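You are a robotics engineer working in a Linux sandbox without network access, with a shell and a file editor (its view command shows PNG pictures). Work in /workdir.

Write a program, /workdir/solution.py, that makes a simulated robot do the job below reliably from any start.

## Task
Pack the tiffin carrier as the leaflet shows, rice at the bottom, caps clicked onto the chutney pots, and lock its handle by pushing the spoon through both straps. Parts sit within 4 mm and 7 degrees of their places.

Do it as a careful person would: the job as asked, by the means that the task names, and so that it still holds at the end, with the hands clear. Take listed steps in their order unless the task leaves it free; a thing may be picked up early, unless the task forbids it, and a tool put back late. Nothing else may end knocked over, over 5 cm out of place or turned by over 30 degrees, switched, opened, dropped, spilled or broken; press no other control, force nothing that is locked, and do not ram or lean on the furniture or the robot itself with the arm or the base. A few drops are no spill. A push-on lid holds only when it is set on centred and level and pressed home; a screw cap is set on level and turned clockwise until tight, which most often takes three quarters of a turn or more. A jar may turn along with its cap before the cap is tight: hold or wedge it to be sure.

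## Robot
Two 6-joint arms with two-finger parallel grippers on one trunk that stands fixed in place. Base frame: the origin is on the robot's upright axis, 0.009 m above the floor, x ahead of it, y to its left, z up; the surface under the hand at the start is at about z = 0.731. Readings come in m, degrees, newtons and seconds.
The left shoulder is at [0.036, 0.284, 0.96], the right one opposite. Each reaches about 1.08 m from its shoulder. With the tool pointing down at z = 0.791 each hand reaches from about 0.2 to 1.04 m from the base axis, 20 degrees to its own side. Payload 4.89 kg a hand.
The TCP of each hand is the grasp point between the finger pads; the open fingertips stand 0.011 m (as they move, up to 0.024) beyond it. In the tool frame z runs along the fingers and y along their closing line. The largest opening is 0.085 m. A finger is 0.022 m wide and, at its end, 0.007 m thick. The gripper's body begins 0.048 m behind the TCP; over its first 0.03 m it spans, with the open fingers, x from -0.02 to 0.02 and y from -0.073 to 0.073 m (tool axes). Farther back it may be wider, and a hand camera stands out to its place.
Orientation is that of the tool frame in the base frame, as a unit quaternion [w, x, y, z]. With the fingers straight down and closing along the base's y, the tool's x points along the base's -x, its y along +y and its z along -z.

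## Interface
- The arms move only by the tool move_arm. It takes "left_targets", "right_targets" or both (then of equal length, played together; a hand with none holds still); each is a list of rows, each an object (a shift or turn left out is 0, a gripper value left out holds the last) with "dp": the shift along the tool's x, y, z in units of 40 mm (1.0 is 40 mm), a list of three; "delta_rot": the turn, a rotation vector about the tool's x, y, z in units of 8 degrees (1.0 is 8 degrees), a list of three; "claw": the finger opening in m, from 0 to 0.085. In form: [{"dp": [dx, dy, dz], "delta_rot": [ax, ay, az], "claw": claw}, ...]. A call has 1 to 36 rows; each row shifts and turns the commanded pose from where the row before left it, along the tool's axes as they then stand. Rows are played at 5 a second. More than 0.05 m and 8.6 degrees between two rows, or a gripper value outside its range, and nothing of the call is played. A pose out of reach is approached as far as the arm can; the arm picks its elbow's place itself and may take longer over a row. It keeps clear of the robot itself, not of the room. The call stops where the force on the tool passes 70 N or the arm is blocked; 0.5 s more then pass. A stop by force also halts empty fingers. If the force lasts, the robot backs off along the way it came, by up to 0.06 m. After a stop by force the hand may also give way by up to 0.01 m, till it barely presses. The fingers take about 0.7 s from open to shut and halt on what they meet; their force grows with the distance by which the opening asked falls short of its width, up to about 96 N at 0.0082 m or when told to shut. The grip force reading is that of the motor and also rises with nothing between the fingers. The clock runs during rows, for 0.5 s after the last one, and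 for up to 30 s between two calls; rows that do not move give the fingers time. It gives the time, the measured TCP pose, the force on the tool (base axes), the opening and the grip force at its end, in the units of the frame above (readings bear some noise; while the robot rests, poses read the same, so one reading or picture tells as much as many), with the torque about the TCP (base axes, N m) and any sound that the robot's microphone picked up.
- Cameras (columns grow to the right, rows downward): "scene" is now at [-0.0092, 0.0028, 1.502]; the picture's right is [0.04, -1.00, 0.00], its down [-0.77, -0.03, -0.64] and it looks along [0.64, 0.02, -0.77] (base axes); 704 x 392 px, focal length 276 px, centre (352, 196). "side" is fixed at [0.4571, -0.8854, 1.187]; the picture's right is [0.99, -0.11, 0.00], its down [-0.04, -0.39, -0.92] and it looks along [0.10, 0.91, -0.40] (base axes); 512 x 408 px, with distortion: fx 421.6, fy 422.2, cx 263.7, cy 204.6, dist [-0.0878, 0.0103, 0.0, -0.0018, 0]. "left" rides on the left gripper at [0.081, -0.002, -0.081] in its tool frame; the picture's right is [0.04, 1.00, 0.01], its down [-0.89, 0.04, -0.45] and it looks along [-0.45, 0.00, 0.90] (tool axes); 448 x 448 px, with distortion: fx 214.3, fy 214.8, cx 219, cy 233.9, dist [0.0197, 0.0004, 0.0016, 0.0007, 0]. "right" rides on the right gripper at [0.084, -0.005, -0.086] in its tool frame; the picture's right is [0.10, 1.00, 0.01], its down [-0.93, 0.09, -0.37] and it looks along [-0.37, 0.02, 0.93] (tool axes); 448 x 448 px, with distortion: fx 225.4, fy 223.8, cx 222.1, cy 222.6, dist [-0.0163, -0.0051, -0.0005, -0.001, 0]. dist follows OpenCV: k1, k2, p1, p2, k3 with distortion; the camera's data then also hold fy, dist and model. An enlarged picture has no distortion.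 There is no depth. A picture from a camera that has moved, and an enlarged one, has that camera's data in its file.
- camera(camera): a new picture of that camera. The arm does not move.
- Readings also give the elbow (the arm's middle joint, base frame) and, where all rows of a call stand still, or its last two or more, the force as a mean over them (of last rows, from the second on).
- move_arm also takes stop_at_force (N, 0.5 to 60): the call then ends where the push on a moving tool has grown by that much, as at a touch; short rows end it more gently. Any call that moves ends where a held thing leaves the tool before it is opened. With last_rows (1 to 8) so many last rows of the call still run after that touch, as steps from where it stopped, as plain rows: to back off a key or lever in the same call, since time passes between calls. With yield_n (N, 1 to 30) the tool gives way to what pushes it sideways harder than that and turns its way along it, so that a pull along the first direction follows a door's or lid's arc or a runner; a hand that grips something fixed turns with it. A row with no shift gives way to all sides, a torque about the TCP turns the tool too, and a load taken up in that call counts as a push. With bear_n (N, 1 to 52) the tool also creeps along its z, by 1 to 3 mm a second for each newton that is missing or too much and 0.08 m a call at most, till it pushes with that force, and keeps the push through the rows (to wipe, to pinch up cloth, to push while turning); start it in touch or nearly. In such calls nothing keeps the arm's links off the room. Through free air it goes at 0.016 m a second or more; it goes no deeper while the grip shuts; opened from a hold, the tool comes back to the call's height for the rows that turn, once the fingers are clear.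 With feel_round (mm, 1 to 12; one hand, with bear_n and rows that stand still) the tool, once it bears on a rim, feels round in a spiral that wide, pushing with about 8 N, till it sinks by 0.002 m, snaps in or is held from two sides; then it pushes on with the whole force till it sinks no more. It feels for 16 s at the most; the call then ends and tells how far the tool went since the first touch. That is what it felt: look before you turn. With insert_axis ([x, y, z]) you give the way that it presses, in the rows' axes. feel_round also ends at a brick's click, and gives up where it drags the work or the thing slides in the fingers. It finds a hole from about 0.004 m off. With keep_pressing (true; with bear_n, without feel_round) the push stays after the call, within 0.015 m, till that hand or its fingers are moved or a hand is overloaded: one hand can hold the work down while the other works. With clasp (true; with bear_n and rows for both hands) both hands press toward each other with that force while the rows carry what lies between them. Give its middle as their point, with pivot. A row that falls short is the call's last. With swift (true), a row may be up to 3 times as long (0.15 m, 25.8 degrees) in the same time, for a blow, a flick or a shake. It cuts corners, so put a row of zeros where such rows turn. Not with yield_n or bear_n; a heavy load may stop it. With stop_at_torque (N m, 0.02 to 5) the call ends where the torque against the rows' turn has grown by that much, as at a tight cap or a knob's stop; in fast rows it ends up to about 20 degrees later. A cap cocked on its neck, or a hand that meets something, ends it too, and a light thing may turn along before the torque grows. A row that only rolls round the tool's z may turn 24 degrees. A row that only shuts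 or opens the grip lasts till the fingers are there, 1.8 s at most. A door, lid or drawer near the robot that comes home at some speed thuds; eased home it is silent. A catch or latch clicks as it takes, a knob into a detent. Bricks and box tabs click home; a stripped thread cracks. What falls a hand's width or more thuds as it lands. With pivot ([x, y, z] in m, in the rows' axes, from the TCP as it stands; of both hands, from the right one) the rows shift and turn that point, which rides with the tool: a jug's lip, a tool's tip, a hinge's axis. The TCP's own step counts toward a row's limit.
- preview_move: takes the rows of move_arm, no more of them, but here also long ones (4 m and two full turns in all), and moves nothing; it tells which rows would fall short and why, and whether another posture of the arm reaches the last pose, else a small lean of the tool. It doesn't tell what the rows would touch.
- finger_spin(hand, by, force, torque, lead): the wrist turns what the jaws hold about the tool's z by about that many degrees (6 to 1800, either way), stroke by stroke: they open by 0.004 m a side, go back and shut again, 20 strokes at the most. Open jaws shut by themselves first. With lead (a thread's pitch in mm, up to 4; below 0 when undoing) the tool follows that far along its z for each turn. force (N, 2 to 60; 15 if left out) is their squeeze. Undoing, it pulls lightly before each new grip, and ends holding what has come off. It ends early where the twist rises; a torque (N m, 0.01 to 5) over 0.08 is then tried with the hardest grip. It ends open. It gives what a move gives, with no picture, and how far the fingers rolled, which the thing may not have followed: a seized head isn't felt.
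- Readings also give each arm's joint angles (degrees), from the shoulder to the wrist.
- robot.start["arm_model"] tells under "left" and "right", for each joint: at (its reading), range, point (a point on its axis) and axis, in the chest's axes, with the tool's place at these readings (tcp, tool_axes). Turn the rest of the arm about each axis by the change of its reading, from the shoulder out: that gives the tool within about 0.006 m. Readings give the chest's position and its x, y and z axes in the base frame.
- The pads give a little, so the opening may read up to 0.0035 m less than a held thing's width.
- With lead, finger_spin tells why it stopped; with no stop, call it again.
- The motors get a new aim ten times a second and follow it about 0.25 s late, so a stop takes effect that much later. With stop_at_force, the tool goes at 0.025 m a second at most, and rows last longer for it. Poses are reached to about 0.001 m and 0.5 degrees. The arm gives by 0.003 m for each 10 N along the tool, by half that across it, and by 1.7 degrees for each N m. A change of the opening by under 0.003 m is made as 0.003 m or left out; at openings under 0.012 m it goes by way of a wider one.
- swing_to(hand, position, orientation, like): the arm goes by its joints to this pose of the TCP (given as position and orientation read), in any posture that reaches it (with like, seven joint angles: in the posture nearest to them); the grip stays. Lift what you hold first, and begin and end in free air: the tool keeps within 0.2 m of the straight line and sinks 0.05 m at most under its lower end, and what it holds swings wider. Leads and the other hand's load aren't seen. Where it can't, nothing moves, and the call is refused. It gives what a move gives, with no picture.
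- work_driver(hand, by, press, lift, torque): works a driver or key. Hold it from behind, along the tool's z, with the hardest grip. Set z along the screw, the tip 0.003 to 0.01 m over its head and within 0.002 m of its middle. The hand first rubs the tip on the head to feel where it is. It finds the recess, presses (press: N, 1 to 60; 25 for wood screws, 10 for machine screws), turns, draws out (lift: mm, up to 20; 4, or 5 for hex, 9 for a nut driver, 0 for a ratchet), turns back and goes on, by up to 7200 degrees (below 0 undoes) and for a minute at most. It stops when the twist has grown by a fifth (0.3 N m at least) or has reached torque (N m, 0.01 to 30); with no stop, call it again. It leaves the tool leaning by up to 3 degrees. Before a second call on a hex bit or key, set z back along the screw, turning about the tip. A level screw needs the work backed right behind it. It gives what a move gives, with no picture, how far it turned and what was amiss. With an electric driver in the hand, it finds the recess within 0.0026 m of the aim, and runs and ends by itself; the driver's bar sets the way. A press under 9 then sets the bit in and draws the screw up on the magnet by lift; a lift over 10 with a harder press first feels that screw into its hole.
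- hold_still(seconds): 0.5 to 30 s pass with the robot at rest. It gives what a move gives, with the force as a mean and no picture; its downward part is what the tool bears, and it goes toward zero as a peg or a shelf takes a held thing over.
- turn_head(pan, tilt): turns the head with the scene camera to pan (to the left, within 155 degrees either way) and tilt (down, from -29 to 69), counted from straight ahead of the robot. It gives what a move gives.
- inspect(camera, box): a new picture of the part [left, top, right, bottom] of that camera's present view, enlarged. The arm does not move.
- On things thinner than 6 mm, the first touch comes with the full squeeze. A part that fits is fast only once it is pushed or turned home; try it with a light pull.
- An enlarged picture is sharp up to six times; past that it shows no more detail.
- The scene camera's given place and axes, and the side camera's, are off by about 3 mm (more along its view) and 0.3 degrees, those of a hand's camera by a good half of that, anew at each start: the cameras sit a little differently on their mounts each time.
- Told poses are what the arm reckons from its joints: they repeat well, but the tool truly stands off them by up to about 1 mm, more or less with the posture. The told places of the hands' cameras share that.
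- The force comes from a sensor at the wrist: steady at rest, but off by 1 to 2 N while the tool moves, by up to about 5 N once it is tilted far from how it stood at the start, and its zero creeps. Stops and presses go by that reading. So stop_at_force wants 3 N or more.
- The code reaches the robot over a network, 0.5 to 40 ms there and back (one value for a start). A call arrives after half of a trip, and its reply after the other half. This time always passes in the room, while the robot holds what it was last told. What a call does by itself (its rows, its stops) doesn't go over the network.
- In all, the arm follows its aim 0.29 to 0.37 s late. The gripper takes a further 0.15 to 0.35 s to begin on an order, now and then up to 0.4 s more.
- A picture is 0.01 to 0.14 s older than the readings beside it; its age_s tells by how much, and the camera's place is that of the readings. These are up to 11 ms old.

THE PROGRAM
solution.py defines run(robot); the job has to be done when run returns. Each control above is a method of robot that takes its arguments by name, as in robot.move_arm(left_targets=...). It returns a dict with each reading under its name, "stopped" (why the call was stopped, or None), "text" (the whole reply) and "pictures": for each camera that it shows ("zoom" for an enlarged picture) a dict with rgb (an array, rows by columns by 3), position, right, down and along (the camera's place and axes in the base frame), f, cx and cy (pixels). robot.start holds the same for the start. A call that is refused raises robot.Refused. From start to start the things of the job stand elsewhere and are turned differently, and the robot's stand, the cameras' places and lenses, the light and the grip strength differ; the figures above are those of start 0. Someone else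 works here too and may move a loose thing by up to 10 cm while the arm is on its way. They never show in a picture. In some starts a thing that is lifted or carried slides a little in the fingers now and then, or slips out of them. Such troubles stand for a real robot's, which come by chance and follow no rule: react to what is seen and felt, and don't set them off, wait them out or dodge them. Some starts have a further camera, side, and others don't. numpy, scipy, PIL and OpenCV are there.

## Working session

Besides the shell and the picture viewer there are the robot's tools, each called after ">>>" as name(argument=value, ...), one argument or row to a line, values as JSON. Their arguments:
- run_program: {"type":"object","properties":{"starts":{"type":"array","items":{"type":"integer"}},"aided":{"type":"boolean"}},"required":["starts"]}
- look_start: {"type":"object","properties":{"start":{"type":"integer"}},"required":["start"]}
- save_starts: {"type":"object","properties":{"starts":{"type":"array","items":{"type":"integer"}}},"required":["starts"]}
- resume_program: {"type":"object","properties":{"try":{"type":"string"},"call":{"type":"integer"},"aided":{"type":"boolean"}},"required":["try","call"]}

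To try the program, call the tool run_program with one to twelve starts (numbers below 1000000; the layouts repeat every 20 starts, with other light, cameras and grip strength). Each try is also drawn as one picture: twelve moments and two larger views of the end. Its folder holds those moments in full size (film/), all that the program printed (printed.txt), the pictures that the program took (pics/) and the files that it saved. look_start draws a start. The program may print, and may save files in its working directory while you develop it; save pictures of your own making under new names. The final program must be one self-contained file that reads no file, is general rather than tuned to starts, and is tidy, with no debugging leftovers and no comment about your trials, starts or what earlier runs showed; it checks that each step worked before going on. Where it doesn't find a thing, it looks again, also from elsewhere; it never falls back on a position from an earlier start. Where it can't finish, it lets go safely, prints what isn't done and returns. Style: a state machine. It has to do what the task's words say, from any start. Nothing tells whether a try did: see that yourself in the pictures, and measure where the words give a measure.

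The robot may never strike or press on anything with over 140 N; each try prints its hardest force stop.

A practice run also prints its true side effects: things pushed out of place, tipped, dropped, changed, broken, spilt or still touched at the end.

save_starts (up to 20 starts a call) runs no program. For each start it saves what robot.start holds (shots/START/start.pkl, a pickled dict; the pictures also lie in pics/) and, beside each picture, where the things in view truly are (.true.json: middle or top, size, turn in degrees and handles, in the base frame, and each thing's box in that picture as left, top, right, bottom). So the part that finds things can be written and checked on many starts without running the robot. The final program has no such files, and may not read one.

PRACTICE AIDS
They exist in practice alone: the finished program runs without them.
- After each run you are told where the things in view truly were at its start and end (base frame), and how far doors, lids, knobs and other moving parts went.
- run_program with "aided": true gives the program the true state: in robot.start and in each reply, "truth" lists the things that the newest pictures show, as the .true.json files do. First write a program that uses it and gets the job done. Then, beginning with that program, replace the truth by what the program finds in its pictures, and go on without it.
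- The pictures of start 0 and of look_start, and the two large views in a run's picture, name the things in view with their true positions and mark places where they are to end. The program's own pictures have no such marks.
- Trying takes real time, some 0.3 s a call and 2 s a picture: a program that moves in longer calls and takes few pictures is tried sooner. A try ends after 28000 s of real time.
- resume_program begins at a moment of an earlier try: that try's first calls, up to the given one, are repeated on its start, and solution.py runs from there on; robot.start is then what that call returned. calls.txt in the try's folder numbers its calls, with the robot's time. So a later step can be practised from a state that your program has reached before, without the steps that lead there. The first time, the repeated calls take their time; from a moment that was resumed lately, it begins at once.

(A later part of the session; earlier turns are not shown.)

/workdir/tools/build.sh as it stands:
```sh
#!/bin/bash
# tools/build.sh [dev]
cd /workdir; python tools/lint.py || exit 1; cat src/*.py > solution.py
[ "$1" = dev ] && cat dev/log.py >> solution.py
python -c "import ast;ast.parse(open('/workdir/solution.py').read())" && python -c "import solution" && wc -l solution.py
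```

```bash
cd /workdir && sed -n 331,660p src/i_*.py
```

```text
        arm, visit = self.hand_for(plan_press)
        self.approach(visit, 0)
        arm.feel(visit.goal.raised(-4), 3, speed=7, near=8)
        for force in (20, 35, 52):
            if not self.clicked:
                arm.play([{}] * 10, bear_n=force)
        arm.catch_up()
        if not self.clicked:
            raise Trouble("it didn't click")
        self.tick_off()
        self.withdraw()
        self.look_into_carrier()
        return State.CHOOSE

    def recover(self):
        """Brings the hand back to the safe height, and goes on with the part or looks for it anew."""
        grip = self.get_clear()
        if not self.packed:
            return State.SURVEY
        if not self.held:
            return State.CHOOSE
        if grip is Grip.GOOD and self.troubles % 3:
            return State.HAND_OVER if self.part.kind.lie else State.AIM
        return State.SET_ASIDE

    def finish(self):
        """Sets down what is still held, and takes the hand away."""
        self.get_clear()
        if self.held:
            self.put_down()
        self.travel(self.arm.parking)

    # ---- what is being done

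    @property
    def step(self):
        """The next step. A part that already lies in the carrier goes to the nearest of its kind's free seats."""
        undone, part = [step for step in STEPS if step.name not in self.packed], self.part
        if undone and part and part.loose and part.kind is undone[0].kind and self.bench.in_carrier(part.pose.p):
            return min((step for step in undone if step.kind is part.kind),
                       key=lambda step: apart(self.true_seat(step).p, part.pose.p))
        return undone[0] if undone else None

    @property
    def load(self):
        return self.held @ (self.bench.scale * self.part.kind.solid)

    def middle(self, part):
        return part.pose @ (UP * part.kind.level * self.bench.scale)

    def true_seat(self, step=None):
        """A step's seat, drawn a little towards the frame's axis so that the tiers' small offsets don't add up."""
        step = step or self.step
        base = self.packed[step.base]
        return base.pose.levelled().moved(-np.clip(base.off_axis / 2, -1, 1)) @ step.seat.scaled(self.bench.scale)

    @property
    def clicked(self):
        return any(arm.clicked for arm in self.arms)

    def sits_right(self):
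        """Whether the part lies in its seat. A near miss counts only after some tries at putting it right."""
        kind, strict = self.part.kind, self.troubles < 4
        if kind is CAP and self.clicked and self.bench.in_carrier(self.part.pose.p):
            return True
        error, offset = self.true_seat().inverse() @ self.part.pose, 4
        if kind is IDLI:    # it has play in its quarter, and can be nudged only sideways
            offset = 2.6 if strict and abs(error.p[1]) > 1.6 else 5
        lean = 7 if kind.small else 1 if kind in TIERS and strict else 2
        return np.linalg.norm(error.p) < offset and error.tilt < lean

    def accept(self):
        return State.PRESS if self.part.kind is CAP else self.tick_off()

    def find_way_in(self):
        self.seat = self.true_seat()
        self.visit = plan_release(self.arm, self.bench, self.part, self.seat, self.held.inverse())
        return self.visit

    def tick_off(self):
        self.part.loose = False
        self.packed[self.step.name] = self.part
        self.troubles = 0
        for arm in self.arms:
            arm.clicked = False
        return State.CHOOSE

    # ---- seeing

    def head_sights(self):
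        middles = self.bench.board @ lattice((370, 0, -370), (-130, 170), 0)
        return [(self.head.view(middle, 180), middle, (170, 210)) for middle in middles]

    def sweep(self, places, extent):
        """Sights of one place after the other, as long as the part that is due is missing."""
        for place in places:
            if not self.bench.loose(self.step.kind):
                self.use(self.arms[bool(self.bench.aside(place) < 0)])
                yield self.views(place, extent[1] + 30, [UP], 400)[0], place, extent

    def views(self, point, radius, directions, distance=300, yaw=None):
        views = []
        for pose in vantages(self.arm, self.bench, point, directions, distance, yaw):
            self.travel(pose, rest=2)
            views.append(self.arm.view(point, radius))
        return views

    def stereo(self, part, radius, spread=0.28):
        """Two views from above, past the carrier's sides; after each trouble from somewhat elsewhere."""
        point, board = self.middle(part), self.bench.board
        outward = board.axes[:, 0] if self.bench.in_carrier(point) else point - board.p
        outward = part.pose.axes[:, 0] if part.kind.proper is SPOON else outward
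        change = (0, 25, -25)[self.troubles % 3]
        across = turn(z=change) @ (spread * unit(np.cross(UP, outward)))
        return self.views(point, radius, [UP + across, UP - across], 260, self.arm.yaw(self.arm.goal) + 2 * change)

    def close_ups(self, part):
        spread = 0.2 if part.kind in TINS else 0.28     # a tin's wall would hide what lies in it
        return self.stereo(part, part.kind.radius * self.bench.scale + 15, spread)

    def look_into_carrier(self):
        """Views of the top tin, which is measured anew in them."""
        tin = [part for part in self.packed.values() if part.kind in TINS][-1]
        views = self.close_ups(tin)
        self.remeasure(tin, views)
        return views

    def remeasure(self, part, views):
        """Brings a part of the carrier, and what lies in it, up to date: the stack shifts a little as it grows."""
        scale, frame = self.bench.scale, self.bench.frame
        kind = SEATED_HANDLE if part.kind is HANDLE else part.kind.on_any_ground
        guesses = [part.pose]
        if kind is not STRAPS:
            guesses.append(triangulate(kind, views, part.pose, scale, 12, height_known=True))
        slack = 3, 3, {FRAME: 0, STRAPS: 0, SEATED_HANDLE: 0.2}.get(kind, 3), 0, 0, 1.5 * bool(kind.period)
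        found = refit(kind, views, guesses, scale, slack)
        if found.quality < 0.3:
            raise Trouble(f"the {part.kind.name} isn't to be seen in its place")
        for content in self.bench.contents(part):
            content.pose = found.pose @ part.pose.inverse() @ content.pose
        part.pose = found.pose
        if kind in TINS:
            centred = Pose((*part.pose.p[:2], frame.pose.p[2]), part.pose.axes)
            found = refit(STRAPS, views, [frame.pose, centred], scale, (2, 1, 0, 0, 0, 1))
        if kind in (*TINS, STRAPS) and found.quality > 0.5:
            frame.pose = found.pose
            part.off_axis = (part.off_axis + (part.pose.p - frame.pose.p) * (1, 1, 0)) / 2

    def measure_seat(self):
        """Measures seat and load with the hand turned as it will be there, so that the camera's errors cancel."""
        arm, bench, base = self.arm, self.bench, self.packed[self.step.base]
        base = Part(STRAPS, base.pose) if self.part.kind is HANDLE else base
        tool = Pose(axes=self.visit.goal.axes)
        ahead, views = np.arcsin(tool.axes[2, 0]) / (5 if self.part.kind is SPOON else 2) + 0.05, []
        for side in (0.25, -0.25):
            back = tool @ unit(np.array([np.sin(ahead), side, -np.cos(ahead)]))
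            pose = tool.moved(self.middle(base) + 200 * back) @ Pose(-arm.camera.mount.p)
            pose = pose.moved(back * (aloft(arm, bench, pose, self.load).p[2] - pose.p[2]) / back[2])
            self.travel(arm.drawn_in(aloft(arm, bench, pose, self.load)), rest=2)
            views.append(arm.view(self.middle(base), 125 if base.kind is FRAME else base.kind.radius * 1.2 + 20))
        self.measure_load()
        before = base.pose
        self.remeasure(base, views)
        if self.part.kind is SPOON:     # these views run along the handle and tell little about it lengthwise
            base.pose = base.pose @ shift(x=(base.pose.inverse() @ before).p[0])

    def judge_grip(self):
        """Sees how the part sits in the fingers, if it still does. The grip on soft food is too light to go by."""
        arm, kind, scale = self.arm, self.part.kind, self.bench.scale
        view = arm.view(arm.pose @ self.held @ (UP * kind.level * scale), 1.3 * kind.radius * scale + 5)
        found = measure_held(kind, view, arm.pose, self.held, scale, len(arm.team))
        if found.quality > 0.58:
            self.held = arm.pose.inverse() @ found.pose
        if not (found.quality > 0.45 and HOLDS[kind].soft or arm.pinches()):
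            return Grip.LOST
        return Grip.GOOD if found.quality > 0.3 and arm.spans(HOLDS[kind].width * scale) else Grip.POOR

    def measure_spoon(self):
        """Sees how the spoon lies against the handle; returns how far it has yet to go."""
        arm, scale = self.arm, self.bench.scale
        if not arm.pinches():
            raise Trouble(Grip.LOST.value)
        view = self.head.view(self.seat @ (70, 0, 0), 115)
        found = sight_spoon(view, self.packed["handle"].pose, arm.pose @ self.held, scale)
        held = arm.pose.inverse() @ found.pose
        if found.quality > 0.45 and np.linalg.norm(held @ (BOWL_AT * scale, 0, 0) - PADS.p) < 20:
            self.held = held
        return (self.seat.inverse() @ arm.pose @ self.held).p[0] / scale

    def measure_load(self):
        if (grip := self.judge_grip()) is not Grip.GOOD:
            raise Trouble(grip.value)

    # ---- moving

    def move_in(self):
        """Tells the arms where the bench is, and parks them beside the carrier."""
        board = self.bench.board
        for arm in self.arms:
            beside, arm.neighbour = board @ lattice((330 * arm.side, -330 * arm.side), board.p[0] - 420, 440)
            arm.board, arm.parking = board, down().moved(beside)
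            arm.move(arm.parking)

    def use(self, arm):
        if arm is not self.arm:
            self.travel(self.arm.parking)
            self.arm = arm

    def hand_for(self, planner):
        """Puts to work the first hand for which a planner finds a way to the part; gives the hand and that way."""
        for arm in self.arm, self.arm.other:
            if visit := planner(arm, self.bench, self.part):
                self.use(arm)
                return arm, visit
        raise Trouble("no hand can get at it")

    def travel(self, pose, **options):
        self.arm.travel(pose, 140 if self.held else 200, **options)

    def approach(self, visit, opening=None):
        self.travel(visit.top, opening=opening)
        self.way_out = [visit.top]
        if not self.held:
            self.arm.move(visit.hover, speed=100, rest=2)
        elif self.arm.feel(visit.hover, 4, speed=25):
            raise Trouble("it met something on its way down")
        self.way_out = [visit.hover, visit.top]

    def withdraw(self):
        while self.way_out:
            self.arm.move(self.way_out[0], speed=50 if len(self.way_out) > 1 else 120)
            self.way_out.pop(0)
        if not self.held:
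            self.arm.part_ways()

    def close_on(self, arm, hold):
        """Closes in two goes, as fast fingers dent.

        Jaws that are sent a millimetre past their first touch press hard, so soft food is felt for in small steps.
        """
        width = hold.width * self.bench.scale
        for tighter in 0.2 * self.part.slips + 0.25 * np.arange(12 if hold.soft else 1):
            opening = width - hold.squeeze - tighter
            if width > 12:
                arm.claw(max(opening + 3.2, width + 1.3 - tighter))
            arm.claw(opening)
            if arm.pinches(0.62) and arm.spans(width):
                if arm.squeeze < 10 and not hold.soft:
                    arm.claw(opening - 3.2)
                return
        arm.claw(width + OPEN_TO_TAKE)
        raise Trouble("the fingers didn't get hold of it")

    def let_go(self, play):
        """Opens no wider than need be, so that the pads guide what drops."""
        self.held = None
        for wider in (0, 3):
            self.arm.claw(HOLDS[self.part.kind].width * self.bench.scale + play + wider)
            if self.arm.squeeze < 1.2:
                break

    def land(self, visit, hold):
        """Feels the way into the seat, making up for what the part slides in the fingers.

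        Where the part catches on an edge, it tries again a little to the side.
        """
        arm, back = self.arm, unit(visit.way)
        across = unit(np.cross(back, (1, 0, 0)))
        dodges = DODGES @ [across, np.cross(back, across), back]
        aim, load, misses = visit.goal, self.load, 0
        for _ in dodges:
            self.measure_load()
            if np.linalg.norm(self.load - load, axis=1).max() > 2:
                aim, load, misses = visit.rest @ self.held.inverse(), self.load, 0
                if np.linalg.norm((aim.inverse() @ visit.goal).rotation) > 4:
                    raise Trouble("it has turned in the fingers")
            goal = aim.moved(dodges[misses])
            arm.move(goal.moved(back * (back @ (arm.goal.p - goal.p))), speed=20)
            short = arm.feel(goal.moved(-hold.beyond * back), 4, speed=7, near=hold.near + hold.beyond) - hold.beyond
            if hold.beyond and not arm.touched:
                raise Trouble("it finds nothing to rest on")
            if short < hold.near + min(misses, 5) * (self.part.kind in TINS):   # a tin that sags touches down early
                return
            arm.move(goal.moved((short + 3) * back), speed=20, rest=2)
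            misses += 1
        raise Trouble("it doesn't go into its place")

    def push_spoon(self, stop, speed, dodge):
        """Lines the spoon up and pushes it on; tells whether it got there. Where it meets something, it backs off."""
        arm, scale = self.arm, self.bench.scale
        neck, back, to_go = shift(x=58 * scale), scale * self.seat.axes[:, 0], self.measure_spoon()
        aim = self.seat @ neck @ turn(y=dodge[1], z=dodge[0]) @ neck.inverse() @ self.held.inverse()
        arm.settle(aim.moved(to_go * back))
        self.way_out[0] = aim.moved(SPOON_STROKE * back)
        if arm.try_move(aim.moved(stop * back), speed=speed, stop_at_force=3):
            return True
        arm.move(arm.goal.moved(5 * back), speed=20, rest=2)
        return False

    def put_down(self):
        """Sets the part on a free spot, feeling all the way down, as it may hang lower than it should."""
        arm, bench, part = self.arm, self.bench, self.part
        visit = plan_put_down(arm, bench, part, self.held)
        self.travel(visit.top)
        self.way_out = [visit.top]
        if not arm.feel(visit.goal.raised(20), 4, speed=25):
            arm.feel(visit.goal.raised(-HOLDS[part.kind].beyond), 4, speed=7, near=12)
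        part.pose = visit.rest.levelled()
        self.let_go(HOLDS[part.kind].play)
        self.withdraw()

    def get_clear(self):
        """Withdraws the hand, and tells how it holds the part, if it held it."""
        grip = self.held and self.judge_grip()
        if grip is Grip.LOST:
            fallen = (self.arm.pose @ self.held).levelled()
            level = self.true_seat() if self.bench.in_carrier(fallen.p) else self.bench.board
            self.part.pose = fallen.raised(level.p[2] - fallen.p[2])
            self.part.slips += 1
            self.let_go(HOLDS[self.part.kind].play)
        self.withdraw()
        return grip


def run(robot):
    Packer(robot).run()
```

```bash
cd /workdir && rm -rf tmp/src063 && cp -r src tmp/src063 && bash tools/build.sh dev && cat dev/log.py && df -h /workdir | tail -1
```

```text
2368 solution.py


# ---- development wrapper (never part of the final file)
import pickle, time, traceback, sys
LOG, FITS, TRACE = [], [], []
np.set_printoptions(precision=1, suppress=True, linewidth=200)
TRUTH = {}
NAMES = {"rice tin": "rice", "quartered tin": "quartered", "green tin": "green", "pot": "chutney", "straps": "frame", "tin": " tin"}


KINDS = {k.name: k for k in list(globals().values())[::-1] if isinstance(k, Kind)} | {n: k for n, k in list(globals().items()) if isinstance(k, Kind)}
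def kname(k): return [n for n, o in KINDS.items() if o.lie is k.lie][0] if k.lie else k.name


def say(*a):
    TRACE.append("%4d " % (len(LOG) - 1) + " ".join(str(x) for x in a))


def slim(reply):
    out = dict(reply)
    out["pictures"] = {k: dict(p, rgb=cv2.imencode(".jpg", p["rgb"][..., ::-1], [1, 97, cv2.IMWRITE_JPEG_SAMPLING_FACTOR, cv2.IMWRITE_JPEG_SAMPLING_FACTOR_444])[1]) for k, p in reply.get("pictures", {}).items()}
    return out


class Tap:
    def __init__(self, robot):
        self._robot, self.start, self.Refused = robot, robot.start, robot.Refused
        LOG.append(("start", {}, slim(robot.start)))

    def __getattr__(self, name):
        def call(**kw):
            try:
                reply = getattr(self._robot, name)(**kw)
            except self.Refused as e:
                LOG.append((name, kw, {"refused": str(e)})); say("REFUSED", e)
                raise
            LOG.append((name, kw, slim(reply)))
            if reply.get("pictures"): TRUTH["now"] = reply.get("truth") or []
            if name == "move_arm":
              for h in [h for h in ("left", "right") if h + "_targets" in kw]:
                rows = kw[h + "_targets"]
                extra = [l[:110] for l in reply["text"].split("\n") if "heard" in l or "reach" in l]
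                if len([k for k in kw if "targets" in k]) == 2 or reply["stopped"] or extra or "dp" not in rows[0] or "stop_at_force" in kw and len(rows) < 36:
                    say("   ", h[0], {k: v for k, v in kw.items() if "targets" not in k} or "", "claw %.1f" % (1000 * rows[0]["claw"]) if "claw" in rows[0] else "", 1000 * np.array(reply[h + "_position"]), "F", reply[h + "_force"], "w %.1f g %.1f" % (1000 * reply[h + "_gripper_width"], reply[h + "_grip_force"]),
                        ("TOUCH" if "as much as was asked" in reply["stopped"] else reply["stopped"][:200]) if reply["stopped"] else "", extra or "")
            return reply
        return call


def versus(kind, pose, scale):
    ts = [t for t in TRUTH.get("now", []) if NAMES.get(kind.name, kind.name) in t["name"] and t["size"][0] < .26]
    if not ts: return ""
    t = min(ts, key=lambda t: np.linalg.norm(1000 * np.array(t["centre"]) - pose @ (0, 0, 500 * t["size"][2])))
    d = pose @ (0, 0, 500 * t["size"][2]) - 1000 * np.array(t["centre"])
    return "| err %s yaw %s tilt* %s" % (d, "%.1f" % wrap(pose.yaw - t["yaw"], 180) if kind.period else "-", t["tilt"])


_vi = View.__init__
def _view_init(self, picture, correction, tool=None, opening=None):
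    _vi(self, picture, correction, tool, opening)
    self.info = (len(LOG) - 1, (correction.p, correction.axes), tool and (tool.p, tool.axes), opening)
View.__init__ = _view_init


def _spy(f):
    def g(kind, views, guess, scale, *a, **k):
        r = f(kind, views, guess, scale, *a, **k)
        who = sys._getframe(1).f_code.co_name
        if hasattr(Packer, who):
            FITS.append(dict(who=who, kind=kname(kind), views=[v.info for v in views], guess=(guess.p, guess.axes), pose=(r.pose.p, r.pose.axes), scale=r.scale, quality=r.quality, truth=TRUTH.get("now")))
            say("  #%d" % (len(FITS) - 1), who, kname(kind), "q %.2f" % r.quality, r.pose.p, "d", r.pose.p - guess.p, "yaw %.1f tilt %.1f" % (r.pose.yaw, r.pose.tilt), "s %.4f" % r.scale if r.scale != scale else "", versus(kind, r.pose, scale))
        return r
    return g
fit, measure = _spy(fit), _spy(measure)
_mm = measure_size
def measure_size(views, tin, scale):
    def calibrate(): return _spy(lambda *a: _mm(views, tin, scale))(ANY_TIN, views, tin, scale)
    return calibrate()
_rf = refit
def refit(kind, views, guesses, scale, slack):
    if sys._getframe(1).f_code.co_name != "remeasure": return _rf(kind, views, guesses, scale, slack)
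    def remeasure(): return _spy(lambda *a: _rf(kind, views, guesses, scale, slack))(kind, views, guesses[0], scale)
    return remeasure()
_mh = measure_held
def measure_held(kind, view, tool, held, scale, hands):
    def measure_load(): return _spy(lambda *a: _mh(kind, view, tool, held, scale, hands))(kind, [view], tool @ held, scale)
    return measure_load()

_ss = sight_spoon
def sight_spoon(view, handle, spoon, scale):
    def measure_spoon(): return _spy(lambda *a: _ss(view, handle, spoon, scale))(SPOON, [view], spoon, scale)
    before = view.pose
    r = measure_spoon(); c = before.inverse() @ view.pose
    FITS[-1]["views"] = [(view.info[0], (c.p, c.axes), None, None)]; FITS[-1]["handle"] = (handle.p, handle.axes)
    e = handle.inverse() @ r.pose
    say("      rel tip", e @ (-99 * scale, 0, 0) / scale, "neck", e @ (58 * scale, 0, 0) / scale)
    return r


import io, base64, zlib
SNAPS = {}
def freeze(packer, name):
    class P(pickle.Pickler):
        def persistent_id(self, o):
            if isinstance(o, Kind): return ("kind", kname(o))
            if isinstance(o, Tap): return ("robot", 0)
            if isinstance(o, type) and globals().get(o.__name__) is o: return ("class", o.__name__)
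            if isinstance(o, np.ndarray) and o.ndim == 3 and o.dtype == np.uint8: return ("rgb", o.shape)
    b = io.BytesIO(); P(b, 1 + 1).dump((packer, name)); return zlib.compress(b.getvalue())
def thaw(blob, robot):
    class U(pickle.Unpickler):
        def persistent_load(self, i):
            return {"kind": lambda: KINDS[i[1]], "robot": lambda: robot, "class": lambda: globals()[i[1]], "rgb": lambda: np.zeros(i[1], np.uint8)}[i[0]]()
    return U(io.BytesIO(zlib.decompress(blob))).load()
RESUME = None


def _state(name):
    f = getattr(Packer, name)
    def g(self):
        t = time.process_time()
        if name in ("choose", "take", "hand_over", "aim", "place", "thread", "set_aside", "check", "press", "nudge", "recover"): SNAPS[len(LOG) - 1] = freeze(self, name)
        if name != "choose": say(name.upper(), self.step and self.step.name, self.arm.name if name in ("take", "look") else "")
        try:
            return f(self)
        except Trouble as e:
            say("!! TROUBLE", e); raise
        finally:
            if name in ("plan", "aim") and self.visit:
                g_ = self.visit.goal
                say("    cost %.2f" % self.visit.cost, g_.p, "yaw %.0f pitch %.1f roll %.1f" % ((g_ @ turn(y=180)).yaw, np.degrees(np.arcsin(g_.axes[2, 0])), np.degrees(np.arcsin(g_.axes[2, 1]))), "way", self.visit.way, "cpu %.1f" % (time.process_time() - t))
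            if name in ("survey", "search") and self.bench: say("    parts", len(self.bench.loose()))
    setattr(Packer, name, g)
for _s in State: _state(_s.name.lower())

_run = run


def run(robot):
    t0 = time.time()
    try:
        if RESUME:
            packer, name = thaw(base64.b64decode(RESUME[min(RESUME, key=lambda t: abs(t - robot.start["time_s"]))]), Tap(robot))
            for a in packer.arms:
                if not hasattr(a, 'helpers'): a.helpers = {}; a.wrist = -UP * a.hand_length
                if not hasattr(a, 'margin'): a.margin = 0.
            packer.arms[1].other, packer.arms[0].other = packer.arms
            if not hasattr(packer.bench, 'rests'): packer.bench.rests = next((p.home for p in packer.bench.parts + [packer.part] if p.kind is SPOON), None)
            packer.run(State[name.upper()])
        else:
            _run(Tap(robot))
    except Exception:
        say(traceback.format_exc()); print(traceback.format_exc()[-600:])
    finally:
        pickle.dump((LOG, FITS, SNAPS), open("log.pkl", "wb"))
        open("trace.txt", "w").write("\n".join(TRACE) + "\n")
        print("real %.0f s, cpu %.0f s, calls %d" % (time.time() - t0, time.process_time(), len(LOG)))
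/dev/vda        252G   15G   67G  19% /
```

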